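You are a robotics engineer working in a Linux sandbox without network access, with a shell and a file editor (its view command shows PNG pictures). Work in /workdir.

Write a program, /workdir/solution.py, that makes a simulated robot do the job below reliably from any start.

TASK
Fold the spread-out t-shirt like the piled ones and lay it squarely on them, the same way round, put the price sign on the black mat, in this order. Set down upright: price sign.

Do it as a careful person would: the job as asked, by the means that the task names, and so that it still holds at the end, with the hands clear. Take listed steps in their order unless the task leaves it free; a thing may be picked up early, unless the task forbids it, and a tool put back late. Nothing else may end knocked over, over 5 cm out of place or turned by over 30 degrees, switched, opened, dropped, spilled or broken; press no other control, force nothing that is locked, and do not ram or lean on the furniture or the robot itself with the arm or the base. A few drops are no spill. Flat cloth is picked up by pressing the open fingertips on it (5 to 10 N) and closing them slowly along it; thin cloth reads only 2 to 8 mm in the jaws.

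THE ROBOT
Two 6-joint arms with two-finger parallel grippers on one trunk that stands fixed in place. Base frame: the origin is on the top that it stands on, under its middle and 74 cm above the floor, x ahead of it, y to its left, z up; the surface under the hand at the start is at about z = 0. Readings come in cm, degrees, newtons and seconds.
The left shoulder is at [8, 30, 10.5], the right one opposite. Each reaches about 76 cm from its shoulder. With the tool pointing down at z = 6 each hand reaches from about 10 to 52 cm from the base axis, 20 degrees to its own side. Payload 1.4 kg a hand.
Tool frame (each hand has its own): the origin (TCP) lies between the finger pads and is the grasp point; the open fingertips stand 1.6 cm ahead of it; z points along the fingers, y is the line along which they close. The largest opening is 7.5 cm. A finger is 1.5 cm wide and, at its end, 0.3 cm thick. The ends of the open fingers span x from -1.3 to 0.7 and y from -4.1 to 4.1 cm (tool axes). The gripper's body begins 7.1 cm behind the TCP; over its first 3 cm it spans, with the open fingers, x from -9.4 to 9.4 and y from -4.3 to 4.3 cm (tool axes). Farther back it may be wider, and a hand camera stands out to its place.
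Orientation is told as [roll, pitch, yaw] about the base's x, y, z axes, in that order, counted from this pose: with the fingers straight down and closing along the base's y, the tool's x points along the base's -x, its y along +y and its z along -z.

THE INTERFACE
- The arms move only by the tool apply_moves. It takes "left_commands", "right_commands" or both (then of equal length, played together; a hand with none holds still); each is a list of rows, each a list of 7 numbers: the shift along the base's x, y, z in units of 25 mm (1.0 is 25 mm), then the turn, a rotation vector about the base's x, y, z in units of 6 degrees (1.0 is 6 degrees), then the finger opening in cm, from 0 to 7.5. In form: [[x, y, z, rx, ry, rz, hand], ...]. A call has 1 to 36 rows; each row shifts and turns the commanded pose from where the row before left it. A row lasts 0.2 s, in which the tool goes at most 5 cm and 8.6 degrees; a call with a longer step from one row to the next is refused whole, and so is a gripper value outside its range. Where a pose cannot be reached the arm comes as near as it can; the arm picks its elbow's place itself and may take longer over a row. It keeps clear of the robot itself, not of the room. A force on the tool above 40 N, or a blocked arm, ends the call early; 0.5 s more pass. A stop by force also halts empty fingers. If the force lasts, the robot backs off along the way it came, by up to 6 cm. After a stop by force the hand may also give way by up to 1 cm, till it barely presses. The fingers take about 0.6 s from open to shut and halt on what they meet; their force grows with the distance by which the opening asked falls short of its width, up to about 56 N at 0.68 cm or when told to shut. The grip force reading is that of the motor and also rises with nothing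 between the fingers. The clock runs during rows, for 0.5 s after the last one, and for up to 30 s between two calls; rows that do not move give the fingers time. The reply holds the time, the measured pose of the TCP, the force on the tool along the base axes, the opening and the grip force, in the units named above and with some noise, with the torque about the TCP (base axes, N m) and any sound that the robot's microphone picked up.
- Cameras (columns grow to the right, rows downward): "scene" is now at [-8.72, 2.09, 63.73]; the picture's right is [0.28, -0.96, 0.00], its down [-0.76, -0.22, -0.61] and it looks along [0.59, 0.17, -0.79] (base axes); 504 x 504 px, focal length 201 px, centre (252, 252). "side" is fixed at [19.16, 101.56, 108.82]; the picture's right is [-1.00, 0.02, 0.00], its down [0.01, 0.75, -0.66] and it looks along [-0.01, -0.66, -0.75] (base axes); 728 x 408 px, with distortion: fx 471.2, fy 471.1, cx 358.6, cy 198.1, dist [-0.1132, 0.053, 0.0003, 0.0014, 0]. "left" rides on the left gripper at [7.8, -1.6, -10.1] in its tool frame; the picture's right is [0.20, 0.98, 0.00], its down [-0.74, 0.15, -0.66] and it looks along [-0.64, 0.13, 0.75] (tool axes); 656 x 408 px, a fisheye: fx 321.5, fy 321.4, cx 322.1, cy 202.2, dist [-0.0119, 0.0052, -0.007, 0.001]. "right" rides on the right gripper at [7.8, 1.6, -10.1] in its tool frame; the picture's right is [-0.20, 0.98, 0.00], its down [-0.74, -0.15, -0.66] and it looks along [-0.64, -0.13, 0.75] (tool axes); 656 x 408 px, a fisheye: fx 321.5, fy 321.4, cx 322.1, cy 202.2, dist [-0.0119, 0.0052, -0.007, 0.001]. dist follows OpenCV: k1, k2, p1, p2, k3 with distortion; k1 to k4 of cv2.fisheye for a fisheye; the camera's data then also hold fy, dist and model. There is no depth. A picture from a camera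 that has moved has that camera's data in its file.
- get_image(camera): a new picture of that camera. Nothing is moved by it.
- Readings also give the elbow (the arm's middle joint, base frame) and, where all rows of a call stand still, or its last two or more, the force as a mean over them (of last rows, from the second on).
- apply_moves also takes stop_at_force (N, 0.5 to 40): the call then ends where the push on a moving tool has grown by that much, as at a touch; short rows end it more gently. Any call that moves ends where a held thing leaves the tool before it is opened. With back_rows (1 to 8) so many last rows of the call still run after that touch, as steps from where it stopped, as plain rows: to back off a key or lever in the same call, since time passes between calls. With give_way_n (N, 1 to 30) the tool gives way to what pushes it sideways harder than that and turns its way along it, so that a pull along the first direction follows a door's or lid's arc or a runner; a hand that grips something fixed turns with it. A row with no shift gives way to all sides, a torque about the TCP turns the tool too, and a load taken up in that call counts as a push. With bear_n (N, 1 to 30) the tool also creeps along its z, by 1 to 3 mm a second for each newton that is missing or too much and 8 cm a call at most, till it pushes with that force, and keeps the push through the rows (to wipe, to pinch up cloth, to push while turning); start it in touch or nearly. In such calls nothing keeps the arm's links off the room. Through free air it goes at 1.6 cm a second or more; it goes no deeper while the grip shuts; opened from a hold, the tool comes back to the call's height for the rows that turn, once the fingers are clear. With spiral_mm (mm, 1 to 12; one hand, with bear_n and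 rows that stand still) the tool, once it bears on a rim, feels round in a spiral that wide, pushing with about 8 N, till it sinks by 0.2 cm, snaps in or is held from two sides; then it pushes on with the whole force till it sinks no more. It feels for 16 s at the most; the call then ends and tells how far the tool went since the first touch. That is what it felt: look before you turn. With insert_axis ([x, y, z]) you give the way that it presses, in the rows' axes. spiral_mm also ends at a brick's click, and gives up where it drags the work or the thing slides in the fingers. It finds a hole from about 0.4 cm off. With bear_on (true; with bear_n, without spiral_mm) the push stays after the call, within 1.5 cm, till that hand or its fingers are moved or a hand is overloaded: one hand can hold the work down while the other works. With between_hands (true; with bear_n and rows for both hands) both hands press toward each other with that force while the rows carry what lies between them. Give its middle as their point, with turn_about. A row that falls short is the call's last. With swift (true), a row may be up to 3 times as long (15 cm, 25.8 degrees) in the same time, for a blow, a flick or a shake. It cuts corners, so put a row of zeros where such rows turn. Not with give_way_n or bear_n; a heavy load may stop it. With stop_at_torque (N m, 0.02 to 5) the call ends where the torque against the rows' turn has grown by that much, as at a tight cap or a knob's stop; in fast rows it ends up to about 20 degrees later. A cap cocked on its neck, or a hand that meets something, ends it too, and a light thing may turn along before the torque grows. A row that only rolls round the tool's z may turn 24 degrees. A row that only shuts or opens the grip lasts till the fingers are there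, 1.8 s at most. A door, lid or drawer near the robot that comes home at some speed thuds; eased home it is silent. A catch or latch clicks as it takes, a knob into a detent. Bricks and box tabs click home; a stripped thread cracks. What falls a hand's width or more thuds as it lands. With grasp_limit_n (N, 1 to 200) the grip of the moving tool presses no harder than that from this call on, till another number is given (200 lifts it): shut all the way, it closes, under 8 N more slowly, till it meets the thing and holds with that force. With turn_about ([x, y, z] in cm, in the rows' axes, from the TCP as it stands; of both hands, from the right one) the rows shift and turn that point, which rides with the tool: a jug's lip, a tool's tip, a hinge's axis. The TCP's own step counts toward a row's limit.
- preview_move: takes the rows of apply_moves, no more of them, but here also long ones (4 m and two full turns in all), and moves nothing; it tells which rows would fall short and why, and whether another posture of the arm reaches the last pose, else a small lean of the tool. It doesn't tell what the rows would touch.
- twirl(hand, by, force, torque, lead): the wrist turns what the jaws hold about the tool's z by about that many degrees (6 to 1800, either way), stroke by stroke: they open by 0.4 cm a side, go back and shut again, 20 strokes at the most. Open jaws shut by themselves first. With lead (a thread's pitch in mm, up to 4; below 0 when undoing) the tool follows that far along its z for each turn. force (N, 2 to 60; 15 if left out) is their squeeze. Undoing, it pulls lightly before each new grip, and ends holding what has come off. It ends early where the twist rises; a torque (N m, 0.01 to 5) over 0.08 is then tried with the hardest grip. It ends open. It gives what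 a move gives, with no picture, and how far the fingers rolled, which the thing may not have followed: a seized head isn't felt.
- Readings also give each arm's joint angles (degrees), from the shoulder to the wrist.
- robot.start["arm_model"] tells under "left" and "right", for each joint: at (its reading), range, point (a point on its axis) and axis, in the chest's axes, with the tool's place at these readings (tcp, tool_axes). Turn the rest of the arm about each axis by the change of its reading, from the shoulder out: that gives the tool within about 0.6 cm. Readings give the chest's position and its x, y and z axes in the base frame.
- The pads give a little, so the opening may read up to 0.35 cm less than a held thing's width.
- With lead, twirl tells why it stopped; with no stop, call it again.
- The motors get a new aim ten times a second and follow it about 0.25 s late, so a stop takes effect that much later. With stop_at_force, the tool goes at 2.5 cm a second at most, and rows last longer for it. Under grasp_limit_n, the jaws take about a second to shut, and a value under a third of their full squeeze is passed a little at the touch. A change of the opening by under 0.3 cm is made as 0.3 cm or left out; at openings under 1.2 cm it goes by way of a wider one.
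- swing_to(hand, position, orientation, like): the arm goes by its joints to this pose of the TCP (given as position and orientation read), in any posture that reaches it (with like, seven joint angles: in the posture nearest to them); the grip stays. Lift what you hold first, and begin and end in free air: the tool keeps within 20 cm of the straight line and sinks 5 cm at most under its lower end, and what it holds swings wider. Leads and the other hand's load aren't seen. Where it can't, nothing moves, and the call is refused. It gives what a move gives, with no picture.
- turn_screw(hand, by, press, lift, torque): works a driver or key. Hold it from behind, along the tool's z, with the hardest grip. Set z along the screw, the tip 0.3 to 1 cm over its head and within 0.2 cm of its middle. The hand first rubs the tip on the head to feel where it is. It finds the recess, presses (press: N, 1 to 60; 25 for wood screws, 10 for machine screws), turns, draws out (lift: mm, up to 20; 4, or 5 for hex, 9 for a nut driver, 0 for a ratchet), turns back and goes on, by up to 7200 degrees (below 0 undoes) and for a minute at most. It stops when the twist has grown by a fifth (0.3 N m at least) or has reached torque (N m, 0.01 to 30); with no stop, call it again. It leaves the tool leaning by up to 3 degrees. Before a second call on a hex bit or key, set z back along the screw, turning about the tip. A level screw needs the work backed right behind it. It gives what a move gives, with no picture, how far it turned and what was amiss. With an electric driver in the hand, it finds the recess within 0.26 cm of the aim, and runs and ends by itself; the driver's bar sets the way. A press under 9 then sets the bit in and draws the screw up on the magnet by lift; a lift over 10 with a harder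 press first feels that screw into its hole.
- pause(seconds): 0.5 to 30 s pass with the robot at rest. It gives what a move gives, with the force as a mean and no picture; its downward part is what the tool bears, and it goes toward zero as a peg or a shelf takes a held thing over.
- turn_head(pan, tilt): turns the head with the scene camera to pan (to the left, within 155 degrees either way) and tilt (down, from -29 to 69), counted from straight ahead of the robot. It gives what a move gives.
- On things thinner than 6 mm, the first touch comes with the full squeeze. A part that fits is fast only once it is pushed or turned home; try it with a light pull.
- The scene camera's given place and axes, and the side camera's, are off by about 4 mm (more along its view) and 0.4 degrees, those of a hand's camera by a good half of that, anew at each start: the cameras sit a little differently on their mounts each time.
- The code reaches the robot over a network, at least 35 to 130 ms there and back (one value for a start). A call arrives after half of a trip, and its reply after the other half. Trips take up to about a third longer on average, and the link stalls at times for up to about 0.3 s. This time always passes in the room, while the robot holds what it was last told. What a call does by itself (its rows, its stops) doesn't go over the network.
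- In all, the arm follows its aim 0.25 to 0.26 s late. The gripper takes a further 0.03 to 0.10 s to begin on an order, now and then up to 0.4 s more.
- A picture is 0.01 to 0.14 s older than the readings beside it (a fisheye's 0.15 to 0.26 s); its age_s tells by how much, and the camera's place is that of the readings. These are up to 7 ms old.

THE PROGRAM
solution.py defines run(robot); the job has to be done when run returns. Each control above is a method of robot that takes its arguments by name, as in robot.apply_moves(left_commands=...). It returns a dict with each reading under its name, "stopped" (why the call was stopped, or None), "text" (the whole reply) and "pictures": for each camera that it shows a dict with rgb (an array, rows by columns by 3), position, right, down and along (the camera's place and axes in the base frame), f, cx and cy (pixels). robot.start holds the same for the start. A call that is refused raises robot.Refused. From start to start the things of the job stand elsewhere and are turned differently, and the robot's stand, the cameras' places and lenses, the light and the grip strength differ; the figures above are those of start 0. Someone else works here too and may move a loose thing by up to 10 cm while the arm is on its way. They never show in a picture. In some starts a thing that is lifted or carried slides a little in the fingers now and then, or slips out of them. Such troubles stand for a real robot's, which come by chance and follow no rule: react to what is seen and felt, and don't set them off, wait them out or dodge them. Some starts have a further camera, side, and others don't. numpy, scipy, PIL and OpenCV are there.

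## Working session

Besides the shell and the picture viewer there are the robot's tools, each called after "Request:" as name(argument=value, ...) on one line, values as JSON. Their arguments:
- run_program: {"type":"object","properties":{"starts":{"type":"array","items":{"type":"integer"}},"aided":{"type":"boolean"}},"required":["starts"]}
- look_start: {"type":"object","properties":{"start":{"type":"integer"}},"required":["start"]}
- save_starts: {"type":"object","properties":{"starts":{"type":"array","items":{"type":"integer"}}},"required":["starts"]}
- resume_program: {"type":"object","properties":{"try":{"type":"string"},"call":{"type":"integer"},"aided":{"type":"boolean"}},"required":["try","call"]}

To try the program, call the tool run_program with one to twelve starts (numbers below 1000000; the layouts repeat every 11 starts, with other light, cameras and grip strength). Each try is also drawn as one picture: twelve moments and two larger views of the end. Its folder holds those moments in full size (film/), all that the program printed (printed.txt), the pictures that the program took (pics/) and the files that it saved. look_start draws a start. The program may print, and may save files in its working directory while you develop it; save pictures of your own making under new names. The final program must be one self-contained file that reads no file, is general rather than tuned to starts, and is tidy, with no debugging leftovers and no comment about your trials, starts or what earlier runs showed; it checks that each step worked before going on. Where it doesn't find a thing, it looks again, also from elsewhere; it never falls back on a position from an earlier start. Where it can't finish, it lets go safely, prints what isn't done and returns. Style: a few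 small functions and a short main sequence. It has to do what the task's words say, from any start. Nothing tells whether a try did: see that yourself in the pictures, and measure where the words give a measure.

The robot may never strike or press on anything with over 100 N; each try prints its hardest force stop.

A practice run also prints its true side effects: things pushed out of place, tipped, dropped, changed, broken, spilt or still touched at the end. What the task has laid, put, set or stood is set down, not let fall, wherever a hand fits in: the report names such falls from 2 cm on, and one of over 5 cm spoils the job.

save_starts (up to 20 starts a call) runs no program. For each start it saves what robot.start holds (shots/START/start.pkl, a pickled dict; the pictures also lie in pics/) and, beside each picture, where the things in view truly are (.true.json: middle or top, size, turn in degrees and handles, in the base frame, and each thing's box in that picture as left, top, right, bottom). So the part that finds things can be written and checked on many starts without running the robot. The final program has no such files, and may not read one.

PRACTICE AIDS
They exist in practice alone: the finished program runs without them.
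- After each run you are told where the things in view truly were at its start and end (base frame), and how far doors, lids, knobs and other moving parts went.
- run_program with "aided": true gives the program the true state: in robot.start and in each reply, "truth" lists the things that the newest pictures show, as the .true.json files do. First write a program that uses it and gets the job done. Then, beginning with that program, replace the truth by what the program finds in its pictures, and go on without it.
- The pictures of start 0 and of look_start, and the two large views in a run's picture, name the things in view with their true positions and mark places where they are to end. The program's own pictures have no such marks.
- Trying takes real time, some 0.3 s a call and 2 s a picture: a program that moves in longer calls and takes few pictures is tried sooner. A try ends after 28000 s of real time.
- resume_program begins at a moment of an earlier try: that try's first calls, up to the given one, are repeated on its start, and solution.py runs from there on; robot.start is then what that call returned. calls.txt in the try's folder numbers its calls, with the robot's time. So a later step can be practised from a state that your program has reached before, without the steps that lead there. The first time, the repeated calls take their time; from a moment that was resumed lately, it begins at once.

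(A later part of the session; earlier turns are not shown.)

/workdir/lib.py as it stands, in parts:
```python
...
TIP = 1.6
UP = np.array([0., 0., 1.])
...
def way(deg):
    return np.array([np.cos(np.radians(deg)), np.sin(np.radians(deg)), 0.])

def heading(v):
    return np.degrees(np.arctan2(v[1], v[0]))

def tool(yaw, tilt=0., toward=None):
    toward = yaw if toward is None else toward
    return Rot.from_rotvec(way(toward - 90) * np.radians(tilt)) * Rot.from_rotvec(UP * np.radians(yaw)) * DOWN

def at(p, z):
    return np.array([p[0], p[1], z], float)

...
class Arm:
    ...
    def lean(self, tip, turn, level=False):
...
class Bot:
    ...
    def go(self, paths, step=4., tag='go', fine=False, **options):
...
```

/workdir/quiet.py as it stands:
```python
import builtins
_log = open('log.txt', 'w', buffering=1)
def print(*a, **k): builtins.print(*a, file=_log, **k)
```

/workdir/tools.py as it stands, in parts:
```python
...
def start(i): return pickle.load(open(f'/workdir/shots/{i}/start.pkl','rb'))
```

```bash
cd /workdir; for s in 0 1 2 3 4 5 6 7 8 9 10; do echo "== $s"; tail -n +2 runs/021_start$s/log.txt | cut -c1-420; done
```

```text
== 0
left az -77 d 0 r 48 {'stopped': None, 'text': 'left hand would fall short: row 3, 4 (row 3: the arm would meet the other arm; short by 4.3 cm and 6.0 degrees; no clear posture reaches the last pose from here; it does with the tool turned by [-3.0, 15.0, -2.0] degrees about the base axes)', 'left hand would fall short': 'row 3, 4 (row 3: the arm would meet the other arm; short by 4.3 cm and 6.0 degrees; no clear post
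right az 52 d 51 r 17 {'stopped': None, 'text': 'every row is in reach', 'every row is in reach': '', 'truth': [{'name': 'red t-shirt', 'centre': [34.5, 12.1, 0.2], 'corners': [[26.9, -14.5, 0.3], [59.9, -0.9, 0.2], [54.9, 32.0, 0.2], [19.4, 35.4, 0.3]], 'top_z': 0.8, 'own_corners': [[59.9, -0.9, 0.2], [54.9, 32.0, 0.2], [19.4, 35.4, 0.3], [26.9, -14.5, 0.3]], 'lies_open': 1.0, 'neck': [14.4, 9.1, 0.2]}, {'name': 'pr
== 1
left az -90 d 41 r 45 {'stopped': None, 'text': 'left hand would fall short: row 4 (row 4: the arm would meet the other arm; short by 2.4 cm and 2.0 degrees; no clear posture reaches the last pose from here; it does with the tool turned by [-15.0, 1.0, 0.0] degrees about the base axes)', 'left hand would fall short': 'row 4 (row 4: the arm would meet the other arm; short by 2.4 cm and 2.0 degrees; no clear posture re
right az 91 d 40 r 15 {'stopped': None, 'text': 'every row is in reach', 'every row is in reach': '', 'truth': [{'name': 'red t-shirt', 'centre': [29.6, 3.5, 0.2], 'corners': [[22.9, -23.4, 0.3], [55.4, -8.7, 0.2], [49.3, 24.1, 0.2], [13.7, 26.2, 0.2]], 'top_z': 0.8, 'own_corners': [[55.4, -8.7, 0.2], [49.3, 24.1, 0.2], [13.7, 26.2, 0.2], [22.9, -23.4, 0.3]], 'lies_open': 1.0, 'neck': [9.7, -0.2, 0.2]}, {'name': 'pri
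== 2
left az -84 d 24 r 44 {'stopped': None, 'text': 'left hand would fall short: row 4 (row 4: the arm would meet the other arm; short by 2.5 cm and 3.0 degrees; no clear posture reaches the last pose from here; it does with the tool turned by [-7.0, 13.0, 0.0] degrees about the base axes)', 'left hand would fall short': 'row 4 (row 4: the arm would meet the other arm; short by 2.5 cm and 3.0 degrees; no clear posture re
right az 74 d 46 r 17 {'stopped': None, 'text': 'every row is in reach', 'every row is in reach': '', 'truth': [{'name': 'red t-shirt', 'centre': [31.8, 7.8, 0.2], 'corners': [[21.6, -18.0, 0.3], [55.8, -7.6, 0.2], [54.0, 25.6, 0.2], [19.0, 32.4, 0.3]], 'top_z': 0.9, 'own_corners': [[55.8, -7.6, 0.2], [54.0, 25.6, 0.2], [19.0, 32.4, 0.3], [21.6, -18.0, 0.3]], 'lies_open': 1.0, 'neck': [11.5, 6.7, 0.2]}, {'name': 'pri
== 3
left az -95 d -33 r 43 {'stopped': None, 'text': 'every row is in reach', 'every row is in reach': '', 'truth': [{'name': 'red t-shirt', 'centre': [35.4, 11.7, 0.2], 'corners': [[25.8, -14.3, 0.3], [59.7, -3.3, 0.2], [57.3, 29.9, 0.2], [22.2, 36.0, 0.3]], 'top_z': 0.9, 'own_corners': [[59.7, -3.3, 0.2], [57.3, 29.9, 0.2], [22.2, 36.0, 0.3], [25.8, -14.3, 0.3]], 'lies_open': 1.0, 'neck': [15.2, 10.2, 0.2]}, {'name': '
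right az 103 d -51 r 17 {'stopped': None, 'text': 'every row is in reach', 'every row is in reach': '', 'truth': [{'name': 'red t-shirt', 'centre': [35.4, 11.7, 0.2], 'corners': [[25.8, -14.3, 0.3], [59.7, -3.3, 0.2], [57.3, 29.9, 0.2], [22.2, 36.0, 0.3]], 'top_z': 0.9, 'own_corners': [[59.7, -3.3, 0.2], [57.3, 29.9, 0.2], [22.2, 36.0, 0.3], [25.8, -14.3, 0.3]], 'lies_open': 1.0, 'neck': [15.2, 10.2, 0.2]}, {'name': 
== 4
left az -88 d -45 r 40 {'stopped': None, 'text': 'every row is in reach', 'every row is in reach': '', 'truth': [{'name': 'red t-shirt', 'centre': [33.3, 11.3, 0.2], 'corners': [[24.5, -15.0, 0.3], [58.1, -2.8, 0.2], [54.6, 30.3, 0.2], [19.2, 35.2, 0.3]], 'top_z': 0.9, 'own_corners': [[58.1, -2.8, 0.2], [54.6, 30.3, 0.2], [19.2, 35.2, 0.3], [24.5, -15.0, 0.3]], 'lies_open': 1.0, 'neck': [13.1, 9.2, 0.2]}, {'name': 'p
right az 85 d -38 r 21 {'stopped': None, 'text': 'every row is in reach', 'every row is in reach': '', 'truth': [{'name': 'red t-shirt', 'centre': [33.3, 11.3, 0.2], 'corners': [[24.5, -15.0, 0.3], [58.1, -2.8, 0.2], [54.6, 30.3, 0.2], [19.2, 35.2, 0.3]], 'top_z': 0.9, 'own_corners': [[58.1, -2.8, 0.2], [54.6, 30.3, 0.2], [19.2, 35.2, 0.3], [24.5, -15.0, 0.3]], 'lies_open': 1.0, 'neck': [13.1, 9.2, 0.2]}, {'name': 'p
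== 5
left az -96 d -14 r 43 {'stopped': None, 'text': 'every row is in reach', 'every row is in reach': '', 'truth': [{'name': 'red t-shirt', 'centre': [31.8, 12.5, 0.2], 'corners': [[21.1, -13.1, 0.3], [55.5, -3.4, 0.2], [54.4, 29.8, 0.2], [19.5, 37.3, 0.3]], 'top_z': 0.8, 'own_corners': [[55.5, -3.4, 0.2], [54.4, 29.8, 0.2], [19.5, 37.3, 0.3], [21.1, -13.1, 0.3]], 'lies_open': 1.0, 'neck': [11.5, 11.8, 0.2]}, {'name': '
right az 104 d -34 r 18 {'stopped': None, 'text': "right hand would fall short: row 4 (row 4: the arm would meet the robot's body; short by 3.8 cm and 0.0 degrees; no clear posture reaches the last pose from here; it does with the tool turned by [5.0, 14.0, 0.0] degrees about the base axes)", 'right hand would fall short': "row 4 (row 4: the arm would meet the robot's body; short by 3.8 cm and 0.0 degrees; no clear p
== 6
left az -95 d -24 r 48 {'stopped': None, 'text': "left hand would fall short: row 4 (row 4: the arm would meet the robot's body; short by 3.1 cm and 3.0 degrees; no clear posture reaches the last pose from here)", 'left hand would fall short': "row 4 (row 4: the arm would meet the robot's body; short by 3.1 cm and 3.0 degrees; no clear posture reaches the last pose from here)", 'truth': [{'name': 'red t-shirt', 'cent
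right az 109 d -48 r 13 {'stopped': None, 'text': "right hand would fall short: row 4 (row 4: the arm would meet the robot's body; short by 3.3 cm and 0.0 degrees; no clear posture reaches the last pose from here)", 'right hand would fall short': "row 4 (row 4: the arm would meet the robot's body; short by 3.3 cm and 0.0 degrees; no clear posture reaches the last pose from here)", 'truth': [{'name': 'red t-shirt', 'c
== 7
left az -94 d -33 r 46 {'stopped': None, 'text': "left hand would fall short: row 4 (row 4: the arm would meet the robot's body; short by 3.2 cm and 4.0 degrees; no clear posture reaches the last pose from here)", 'left hand would fall short': "row 4 (row 4: the arm would meet the robot's body; short by 3.2 cm and 4.0 degrees; no clear posture reaches the last pose from here)", 'truth': [{'name': 'red t-shirt', 'cent
right az 104 d -51 r 14 {'stopped': None, 'text': "right hand would fall short: row 4 (row 4: the arm would meet the robot's body; short by 3.4 cm and 0.0 degrees; no clear posture reaches the last pose from here)", 'right hand would fall short': "row 4 (row 4: the arm would meet the robot's body; short by 3.4 cm and 0.0 degrees; no clear posture reaches the last pose from here)", 'truth': [{'name': 'red t-shirt', 'c
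== 8
left az -84 d 7 r 41 {'stopped': None, 'text': 'every row is in reach', 'every row is in reach': '', 'truth': [{'name': 'red t-shirt', 'centre': [31.0, 8.1, 0.2], 'corners': [[23.4, -18.5, 0.3], [56.4, -4.9, 0.2], [51.4, 28.0, 0.2], [15.9, 31.4, 0.3]], 'top_z': 0.9, 'own_corners': [[56.4, -4.9, 0.2], [51.4, 28.0, 0.2], [15.9, 31.4, 0.3], [23.4, -18.5, 0.3]], 'lies_open': 1.0, 'neck': [10.9, 5.1, 0.2]}, {'name': 'pric
right az 78 d 25 r 19 {'stopped': None, 'text': 'every row is in reach', 'every row is in reach': '', 'truth': [{'name': 'red t-shirt', 'centre': [31.0, 8.1, 0.2], 'corners': [[23.4, -18.5, 0.3], [56.4, -4.9, 0.2], [51.4, 28.0, 0.2], [15.9, 31.4, 0.3]], 'top_z': 0.9, 'own_corners': [[56.4, -4.9, 0.2], [51.4, 28.0, 0.2], [15.9, 31.4, 0.3], [23.4, -18.5, 0.3]], 'lies_open': 1.0, 'neck': [10.9, 5.1, 0.2]}, {'name': 'pri
== 9
left az -93 d 77 r 45 {'stopped': None, 'text': "left hand would fall short: row 4 (row 4: the arm would meet the robot's body; short by 3.0 cm and 2.0 degrees; no clear posture reaches the last pose from here)", 'left hand would fall short': "row 4 (row 4: the arm would meet the robot's body; short by 3.0 cm and 2.0 degrees; no clear posture reaches the last pose from here)", 'truth': [{'name': 'red t-shirt', 'centr
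left az -93 d -103 r 45 {'stopped': None, 'text': "left hand would fall short: row 4 (row 4: the arm would meet the robot's body; short by 3.3 cm and 1.0 degrees; no clear posture reaches the last pose from here)", 'left hand would fall short': "row 4 (row 4: the arm would meet the robot's body; short by 3.3 cm and 1.0 degrees; no clear posture reaches the last pose from here)", 'truth': [{'name': 'red t-shirt', 'cen
right az 98 d -114 r 15 {'stopped': None, 'text': "right hand would fall short: row 4 (row 4: the arm would meet the robot's body; short by 3.2 cm and 0.0 degrees; no clear posture reaches the last pose from here)", 'right hand would fall short': "row 4 (row 4: the arm would meet the robot's body; short by 3.2 cm and 0.0 degrees; no clear posture reaches the last pose from here)", 'truth': [{'name': 'red t-shirt', 'c
right az 98 d 66 r 15 {'stopped': None, 'text': "right hand would fall short: row 4 (row 4: the arm would meet the robot's body; short by 3.3 cm and 0.0 degrees; no clear posture reaches the last pose from here)", 'right hand would fall short': "row 4 (row 4: the arm would meet the robot's body; short by 3.3 cm and 0.0 degrees; no clear posture reaches the last pose from here)", 'truth': [{'name': 'red t-shirt', 'cen
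== 10
left az -97 d -45 r 46 {'stopped': None, 'text': "left hand would fall short: row 4 (row 4: the arm would meet the robot's body; short by 1.0 cm and 1.0 degrees; no clear posture reaches the last pose from here; it does with the tool turned by [-12.0, -9.0, 0.0] degrees about the base axes)", 'left hand would fall short': "row 4 (row 4: the arm would meet the robot's body; short by 1.0 cm and 1.0 degrees; no clear po
right az 111 d -73 r 16 {'stopped': None, 'text': 'every row is in reach', 'every row is in reach': '', 'truth': [{'name': 'red t-shirt', 'centre': [34.0, 10.3, 0.2], 'corners': [[25.2, -16.0, 0.3], [58.8, -3.8, 0.2], [55.3, 29.3, 0.2], [19.9, 34.2, 0.3]], 'top_z': 0.8, 'own_corners': [[58.8, -3.8, 0.2], [55.3, 29.3, 0.2], [19.9, 34.2, 0.3], [25.2, -16.0, 0.3]], 'lies_open': 1.0, 'neck': [13.8, 8.2, 0.2]}, {'name': '
right az 111 d 107 r 16 {'stopped': None, 'text': 'every row is in reach', 'every row is in reach': '', 'truth': [{'name': 'red t-shirt', 'centre': [34.0, 10.3, 0.2], 'corners': [[25.2, -16.0, 0.3], [58.8, -3.8, 0.2], [55.3, 29.3, 0.2], [19.9, 34.2, 0.3]], 'top_z': 0.8, 'own_corners': [[58.8, -3.8, 0.2], [55.3, 29.3, 0.2], [19.9, 34.2, 0.3], [25.2, -16.0, 0.3]], 'lies_open': 1.0, 'neck': [13.8, 8.2, 0.2]}, {'name': '
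```

```bash
cd /workdir; cat > p1.py <<'E'
import re
def probe(b, s, p, y, z, width, tilt=0, toward=None):
    az = heading(p - b.arms[s].foot); d = (y - az + 180) % 360 - 180
    if abs(d) > 117: return 'roll'
    tip, turn = b.aim[s]; rows = []
    mid = b.arms[s].foot + way(az * .5) * 30
    T = tool(az + d, tilt, toward)
    for q, tt in ((at(mid, 16), tool(az * .5 + d * .5)), (at(p, 14), T), (at(p, 9), T), (at(p, z), T)):
        tt = b.arms[s].lean(q, tt)
        rows.append([*((q - tip - (tt.apply(UP) - turn.apply(UP)) * TIP) / 2.5), *(np.degrees((tt * turn.inv()).as_rotvec()) / 6), width]); tip, turn = q, tt
    t = b.robot.preview_move(**{s + '_commands': [[float(x) for x in r] for r in rows]})['text']
    if 'every row' in t: return 'ok'
    m = re.search(r'\(row (\d): (.*?); short by ([\d.]+)', t)
    return m.group(1) + ('B' if 'body' in m.group(2) else 'A' if 'other arm' in m.group(2) else 'J' if 'joint' in m.group(2) else 'S') + m.group(3)
def run(robot):
    b = Bot(robot)
    key = [201, 230, 250, 244, 246, 213, 209, 220, 227, 208, 223, 238].index(round(robot.start['pictures']['scene']['f']))
    b.go({'right': [(at([22, -52], 14), tool(-50))]} if key in (1, 3) else {'left': [(at([22, 55], 14), tool(60))]})
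    s = 'left' if key in (1, 3) else 'right'
    if key < 2:
        for (x, y, a) in ((1.6, -12.9, 70), (1.7, -17.4, 61), (2.7, -16.4, 53), (4, -15.4, 164), (4, -15.4, -16)):
            if s == 'left' and a > 0 and a < 100: a -= 180
            print('sign', x, y, a)
            for width in (7.5, 5.):
                for off in (-2.5, 0, 2.5):
                    print('  w', width, 'off', off, [[probe(b, s, at((x, y), 0) + way(a) * off, a, z, width, tilt) for z in (2.5, 4)] for tilt in (-25, 0, 25)])
    else:
        for a in ((90, 0, 135) if s == 'right' else (-90, 0)):
            for width in (7.5, 4.):
                print('yaw', a, 'w', width, 'y=-20,-18,...')
                for x in (10, 6, 2, -2):
                    print('  x', x, [probe(b, s, at((x, y), 0), a, 2.5, width) for y in range(-20, -7, 2)])
E
cat quiet.py lib.py p1.py > solution.py
```

```text
(no output)
```

Request:
run_program(starts=[0,1,2,3], aided=true)

```text
start 0: the program ran to its end; ended at 17 s after 169 calls; force stops 0; side effects: none; picture: runs/022_start0/film.png
truly, at the start (base frame, cm): red t-shirt middle [34.5, 12.1, 0.2], its own corners (two of the hem, then the upper outer ends) [[59.9, -0.9, 0.2], [54.9, 32.0, 0.2], [19.4, 35.4, 0.3], [26.9, -14.5, 0.3]], the middle of its top edge [14.4, 9.1, 0.2], 100% lying open; price sign middle [16.4, -16.8, 3.0], turned 103.0 degrees; black mat top [21.0, 47.0, 0.2], turned 90.0 degrees; folded red t-shirt middle [44.2, 52.2, 3.1], turned 91.0 degrees; folded red t-shirt middle [43.1, 52.9, 1.0], turned 89.0 degrees
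truly, at the end (base frame, cm): red t-shirt middle [34.5, 12.1, 0.2], its own corners (two of the hem, then the upper outer ends) [[59.9, -0.9, 0.2], [54.9, 32.0, 0.2], [19.4, 35.4, 0.3], [26.9, -14.5, 0.3]], the middle of its top edge [14.4, 9.1, 0.2], 100% lying open; price sign middle [16.4, -16.8, 3.0], turned 103.0 degrees; black mat top [21.0, 47.0, 0.2], turned 90.0 degrees; folded red t-shirt middle [44.2, 52.2, 3.1], turned 91.0 degrees; folded red t-shirt middle [43.1, 52.9, 1.0], turned 89.0 degrees

start 1: the program ran to its end; ended at 14 s after 181 calls; force stops 0; side effects: none; picture: runs/022_start1/film.png
truly, at the start (base frame, cm): red t-shirt middle [29.6, 3.5, 0.2], its own corners (two of the hem, then the upper outer ends) [[55.4, -8.7, 0.2], [49.3, 24.1, 0.2], [13.7, 26.2, 0.2], [22.9, -23.4, 0.3]], the middle of its top edge [9.7, -0.2, 0.2], 100% lying open; price sign middle [5.8, -14.6, 3.0], turned 131.0 degrees; black mat top [21.0, 47.0, 0.2], turned 90.0 degrees; folded red t-shirt middle [44.2, 52.2, 3.1], turned 91.0 degrees; folded red t-shirt middle [43.1, 52.9, 1.0], turned 89.0 degrees
truly, at the end (base frame, cm): red t-shirt middle [29.6, 3.5, 0.2], its own corners (two of the hem, then the upper outer ends) [[55.4, -8.7, 0.2], [49.3, 24.1, 0.2], [13.7, 26.2, 0.2], [22.9, -23.4, 0.3]], the middle of its top edge [9.7, -0.2, 0.2], 100% lying open; price sign middle [5.8, -14.6, 3.0], turned 131.0 degrees; black mat top [21.0, 47.0, 0.2], turned 90.0 degrees; folded red t-shirt middle [44.2, 52.2, 3.1], turned 91.0 degrees; folded red t-shirt middle [43.1, 52.9, 1.0], turned 89.0 degrees

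start 2: the program ran to its end; ended at 22 s after 163 calls; force stops 0; side effects: none; picture: runs/022_start2/film.png
truly, at the start (base frame, cm): red t-shirt middle [31.8, 7.8, 0.2], its own corners (two of the hem, then the upper outer ends) [[55.8, -7.6, 0.2], [54.0, 25.6, 0.2], [19.0, 32.4, 0.3], [21.6, -18.0, 0.3]], the middle of its top edge [11.5, 6.7, 0.2], 100% lying open; price sign middle [10.7, -14.0, 3.0], turned -60.0 degrees; black mat top [21.0, 47.0, 0.2], turned 90.0 degrees; folded red t-shirt middle [44.2, 52.2, 3.1], turned 91.0 degrees; folded red t-shirt middle [43.1, 52.9, 1.0], turned 89.0 degrees
truly, at the end (base frame, cm): red t-shirt middle [31.8, 7.8, 0.2], its own corners (two of the hem, then the upper outer ends) [[55.8, -7.6, 0.2], [54.0, 25.6, 0.2], [19.0, 32.4, 0.3], [21.6, -18.0, 0.3]], the middle of its top edge [11.5, 6.7, 0.2], 100% lying open; price sign middle [10.7, -14.0, 3.0], turned -60.0 degrees; black mat top [21.0, 47.0, 0.2], turned 90.0 degrees; folded red t-shirt middle [44.2, 52.2, 3.1], turned 91.0 degrees; folded red t-shirt middle [43.1, 52.9, 1.0], turned 89.0 degrees

start 3: the program ran to its end; ended at 10 s after 113 calls; force stops 0; side effects: none; picture: runs/022_start3/film.png
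truly, at the start (base frame, cm): red t-shirt middle [35.4, 11.7, 0.2], its own corners (two of the hem, then the upper outer ends) [[59.7, -3.3, 0.2], [57.3, 29.9, 0.2], [22.2, 36.0, 0.3], [25.8, -14.3, 0.3]], the middle of its top edge [15.2, 10.2, 0.2], 100% lying open; price sign middle [2.1, -13.1, 3.0], turned -128.0 degrees; black mat top [21.0, 47.0, 0.2], turned 90.0 degrees; folded red t-shirt middle [44.2, 52.2, 3.1], turned 91.0 degrees; folded red t-shirt middle [43.1, 52.9, 1.0], turned 89.0 degrees
truly, at the end (base frame, cm): red t-shirt middle [35.4, 11.7, 0.2], its own corners (two of the hem, then the upper outer ends) [[59.7, -3.3, 0.2], [57.3, 29.9, 0.2], [22.2, 36.0, 0.3], [25.8, -14.3, 0.3]], the middle of its top edge [15.2, 10.2, 0.2], 100% lying open; price sign middle [2.1, -13.1, 3.0], turned -128.0 degrees; black mat top [21.0, 47.0, 0.2], turned 90.0 degrees; folded red t-shirt middle [44.2, 52.2, 3.1], turned 91.0 degrees; folded red t-shirt middle [43.1, 52.9, 1.0], turned 89.0 degrees
```

```bash
cd /workdir; d=$(ls -d runs/*_start0 | tail -1 | cut -d_ -f1); for s in 0 1 2 3; do echo "== $s"; cat ${d}_start$s/log.txt | tr -d "'" | cut -c1-200; done
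```

```text
== 0
go 2s  |l [21.9 55.  13.9] e[-0.1  0.  -0.1] r[1 0 0] F[-4 -5 -4] g7.51
sign 1.6 -12.9 70
  w 7.5 off -2.5 [[4B6.5, 4B5.0], [ok, ok], [ok, ok]]
  w 7.5 off 0 [[3B1.5, 3B1.5], [4B2.1, ok], [ok, ok]]
  w 7.5 off 2.5 [[3B1.2, 3B1.2], [3B1.0, 3B1.0], [ok, ok]]
  w 5.0 off -2.5 [[4B6.5, 4B5.0], [ok, ok], [ok, ok]]
  w 5.0 off 0 [[3B1.5, 3B1.5], [4B2.1, ok], [ok, ok]]
  w 5.0 off 2.5 [[3B1.2, 3B1.2], [3B1.0, 3B1.0], [ok, ok]]
sign 1.7 -17.4 61
  w 7.5 off -2.5 [[2J17.9, 2J17.9], [4B3.4, 4B1.8], [2J0.6, 2J0.6]]
  w 7.5 off 0 [[4B3.7, 4B2.2], [4B3.5, 4B2.0], [4B3.7, 4B2.1]]
  w 7.5 off 2.5 [[ok, ok], [ok, ok], [4B1.6, ok]]
  w 5.0 off -2.5 [[2J17.9, 2J17.9], [4B3.4, 4B1.8], [2J0.6, 2J0.6]]
  w 5.0 off 0 [[4B3.7, 4B2.2], [4B3.5, 4B2.0], [4B3.7, 4B2.1]]
  w 5.0 off 2.5 [[ok, ok], [ok, ok], [4B1.6, ok]]
sign 2.7 -16.4 53
  w 7.5 off -2.5 [[2J17.2, 2J17.2], [4B3.4, 4B1.8], [4B4.8, 4B3.3]]
  w 7.5 off 0 [[4B3.4, 4B2.0], [4B3.3, 4B2.0], [4B3.8, 4B2.2]]
  w 7.5 off 2.5 [[ok, ok], [ok, ok], [4B0.7, ok]]
  w 5.0 off -2.5 [[2J17.2, 2J17.2], [4B3.4, 4B1.8], [4B4.8, 4B3.3]]
  w 5.0 off 0 [[4B3.4, 4B2.0], [4B3.3, 4B2.0], [4B3.8, 4B2.2]]
  w 5.0 off 2.5 [[ok, ok], [ok, ok], [4B0.7, ok]]
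sign 4 -15.4 164
  w 7.5 off -2.5 [[2J7.4, 2J7.4], [4B3.4, 4B1.9], [4B3.7, 4B2.2]]
  w 7.5 off 0 [[4B3.0, 4B1.5], [4B3.4, 4B1.9], [4B3.5, 4B2.0]]
  w 7.5 off 2.5 [[ok, ok], [ok, ok], [ok, ok]]
  w 5.0 off -2.5 [[2J7.4, 2J7.4], [4B3.4, 4B1.9], [4B3.7, 4B2.2]]
  w 5.0 off 0 [[4B3.0, 4B1.5], [4B3.4, 4B1.9], [4B3.5, 4B2.0]]
  w 5.0 off 2.5 [[ok, ok], [ok, ok], [ok, ok]]
sign 4 -15.4 -16
  w 7.5 off -2.5 [[roll, roll], [roll, roll], [roll, roll]]
  w 7.5 off 0 [[2J4.8, 2J4.8], [4B3.4, 4B1.9], [2J0.6, 2J0.6]]
  w 7.5 off 2.5 [[2J8.7, 2J8.7], [4B3.3, 4B2.0], [2J6.2, 2J6.2]]
  w 5.0 off -2.5 [[roll, roll], [roll, roll], [roll, roll]]
  w 5.0 off 0 [[2J4.8, 2J4.8], [4B3.4, 4B1.9], [2J0.6, 2J0.6]]
  w 5.0 off 2.5 [[2J8.7, 2J8.7], [4B3.3, 4B2.0], [2J6.2, 2J6.2]]
== 1
go 2s  |r [ 22.  -51.8  13.9] e[ 0.   0.2 -0.1] r[-1 -1 -1] F[-2  3 -3] g7.50
sign 1.6 -12.9 -110
  w 7.5 off -2.5 [[ok, ok], [ok, ok], [ok, ok]]
  w 7.5 off 0 [[4B0.5, ok], [ok, ok], [ok, ok]]
  w 7.5 off 2.5 [[4B1.9, 4B0.9], [4B1.2, ok], [4B0.6, ok]]
  w 5.0 off -2.5 [[ok, ok], [ok, ok], [ok, ok]]
  w 5.0 off 0 [[4B0.5, ok], [ok, ok], [ok, ok]]
  w 5.0 off 2.5 [[4B1.9, 4B0.9], [4B1.2, ok], [4B0.6, ok]]
sign 1.7 -17.4 -119
  w 7.5 off -2.5 [[4B2.4, 4B0.9], [4B1.8, 4B0.3], [ok, ok]]
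  w 7.5 off 0 [[4B3.4, 4B1.6], [4B3.1, 4B1.6], [4B3.5, 4B2.0]]
  w 7.5 off 2.5 [[4B3.3, 4B2.0], [4B3.0, 4B1.6], [4B3.5, 4B2.0]]
  w 5.0 off -2.5 [[4B2.4, 4B0.9], [4B1.8, 4B0.3], [ok, ok]]
  w 5.0 off 0 [[4B3.4, 4B1.6], [4B3.1, 4B1.6], [4B3.5, 4B2.0]]
  w 5.0 off 2.5 [[4B3.3, 4B2.0], [4B3.0, 4B1.6], [4B3.5, 4B2.0]]
sign 2.7 -16.4 -127
  w 7.5 off -2.5 [[4B1.5, 4B0.5], [4B1.5, ok], [ok, ok]]
  w 7.5 off 0 [[4B3.8, 4B2.0], [4B3.1, 4B1.6], [4B3.4, 4B1.9]]
  w 7.5 off 2.5 [[4B3.6, 4B2.3], [4B3.0, 4B1.6], [4B3.6, 4B2.0]]
  w 5.0 off -2.5 [[4B1.5, 4B0.5], [4B1.5, ok], [ok, ok]]
  w 5.0 off 0 [[4B3.8, 4B2.0], [4B3.1, 4B1.6], [4B3.4, 4B1.9]]
  w 5.0 off 2.5 [[4B3.6, 4B2.3], [4B3.0, 4B1.6], [4B3.6, 4B2.0]]
sign 4 -15.4 164
  w 7.5 off -2.5 [[4B3.6, 4B2.0], [4B3.2, 4B1.6], [4B3.2, 4B1.6]]
  w 7.5 off 0 [[3B3.2, 3B3.2], [4B3.2, 4B1.5], [4B3.2, 4B1.6]]
  w 7.5 off 2.5 [[2B2.8, 2B2.8], [ok, ok], [ok, ok]]
  w 5.0 off -2.5 [[4B3.6, 4B2.0], [4B3.2, 4B1.6], [4B3.2, 4B1.6]]
  w 5.0 off 0 [[3B3.2, 3B3.2], [4B3.2, 4B1.5], [4B3.2, 4B1.6]]
  w 5.0 off 2.5 [[2B2.8, 2B2.8], [ok, ok], [ok, ok]]
sign 4 -15.4 -16
  w 7.5 off -2.5 [[4B2.0, 4B0.5], [4B0.4, ok], [ok, ok]]
  w 7.5 off 0 [[4B3.0, 4B1.6], [4B2.9, 4B1.5], [4B2.6, 4B1.0]]
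  w 7.5 off 2.5 [[4B3.1, 4B1.5], [4B3.1, 4B1.7], [4B3.6, 4B2.1]]
  w 5.0 off -2.5 [[4B2.0, 4B0.5], [4B0.4, ok], [ok, ok]]
  w 5.0 off 0 [[4B3.0, 4B1.6], [4B2.9, 4B1.5], [4B2.6, 4B1.0]]
  w 5.0 off 2.5 [[4B3.1, 4B1.5], [4B3.1, 4B1.7], [4B3.6, 4B2.1]]
== 2
go 2s  |l [22.  54.8 13.8] e[ 0.  -0.2 -0.2] r[1 0 0] F[-3 -5 -3] g7.49
yaw 90 w 7.5 y=-20,-18,...
  x 10 [4B5.3, 4B3.8, 4B2.3, ok, ok, ok, ok]
  x 6 [4B6.4, 4B4.3, 4B2.5, ok, ok, 4B5.9, 4B6.4]
  x 2 [4B3.3, 4B3.1, ok, 4B1.8, 4B1.8, 2B1.7, 2B1.8]
  x -2 [4B1.5, ok, ok, 2B1.2, 2B4.8, 2B5.0, 2B5.1]
yaw 90 w 4.0 y=-20,-18,...
  x 10 [4B5.3, 4B3.8, 4B2.3, ok, ok, ok, ok]
  x 6 [4B6.4, 4B4.3, 4B2.5, ok, ok, 4B5.9, 4B6.4]
  x 2 [4B3.3, 4B3.1, ok, 4B1.8, 4B1.8, 2B1.7, 2B1.8]
  x -2 [4B1.5, ok, ok, 2B1.2, 2B4.8, 2B5.0, 2B5.1]
yaw 0 w 7.5 y=-20,-18,...
  x 10 [3B2.9, 4B3.3, 4B3.2, ok, ok, ok, ok]
  x 6 [2J5.9, 4B3.9, 4B3.3, 4B0.4, ok, ok, ok]
  x 2 [2J8.0, 2J6.0, 4B2.7, ok, ok, ok, 4B2.6]
  x -2 [roll, roll, roll, ok, ok, ok, 3B3.8]
yaw 0 w 4.0 y=-20,-18,...
  x 10 [3B2.9, 4B3.3, 4B3.2, ok, ok, ok, ok]
  x 6 [2J5.9, 4B3.9, 4B3.3, 4B0.4, ok, ok, ok]
  x 2 [2J8.0, 2J6.0, 4B2.7, ok, ok, ok, 4B2.6]
  x -2 [roll, roll, roll, ok, ok, ok, 3B3.8]
yaw 135 w 7.5 y=-20,-18,...
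  x 10 [3B2.3, 4B3.5, 4B3.3, ok, ok, ok, ok]
  x 6 [3B1.8, 4B3.5, 4B3.3, ok, ok, ok, 4B4.3]
  x 2 [4B5.3, 4B3.7, 4B1.5, 4B1.1, 2B0.6, 2B0.4, 2B2.0]
  x -2 [4B4.1, 4B2.9, ok, 2B4.2, 2B4.1, 2B4.4, 2B8.8]
yaw 135 w 4.0 y=-20,-18,...
  x 10 [3B2.3, 4B3.5, 4B3.3, ok, ok, ok, ok]
  x 6 [3B1.8, 4B3.5, 4B3.3, ok, ok, ok, 4B4.3]
  x 2 [4B5.3, 4B3.7, 4B1.5, 4B1.1, 2B0.6, 2B0.4, 2B2.0]
  x -2 [4B4.1, 4B2.9, ok, 2B4.2, 2B4.1, 2B4.4, 2B8.8]
== 3
go 2s  |r [ 22.  -52.   13.9] e[ 0.  -0.  -0.1] r[-1  0 -1] F[-2  3 -2] g7.50
yaw -90 w 7.5 y=-20,-18,...
  x 10 [4B3.4, 4B3.0, 4B0.5, ok, ok, ok, ok]
  x 6 [4B3.0, 4A0.7, ok, ok, ok, ok, ok]
  x 2 [4B3.5, 4B3.1, 4B0.5, ok, ok, 4B3.9, 4B4.4]
  x -2 [4B2.2, 4B1.0, 4B1.6, 2B2.9, 2B2.8, 2B2.2, 2B0.7]
yaw -90 w 4.0 y=-20,-18,...
  x 10 [4B3.4, 4B3.0, 4B0.5, ok, ok, ok, ok]
  x 6 [4B3.0, 4A0.7, ok, ok, ok, ok, ok]
  x 2 [4B3.5, 4B3.1, 4B0.5, ok, ok, 4B3.9, 4B4.4]
  x -2 [4B2.2, 4B1.0, 4B1.6, 2B2.9, 2B2.8, 2B2.2, 2B0.7]
yaw 0 w 7.5 y=-20,-18,...
  x 10 [4B3.0, 4B3.1, 4B3.0, ok, ok, ok, ok]
  x 6 [4B2.9, 4B3.1, 4B3.3, ok, ok, ok, ok]
  x 2 [4B3.0, 4B3.2, 4B2.5, ok, ok, ok, 4B3.0]
  x -2 [ok, ok, ok, ok, ok, ok, 3B4.8]
yaw 0 w 4.0 y=-20,-18,...
  x 10 [4B3.0, 4B3.1, 4B3.0, ok, ok, ok, ok]
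  x 6 [4B2.9, 4B3.1, 4B3.3, ok, ok, ok, ok]
  x 2 [4B3.0, 4B3.2, 4B2.5, ok, ok, ok, 4B3.0]
  x -2 [ok, ok, ok, ok, ok, ok, 3B4.8]
```

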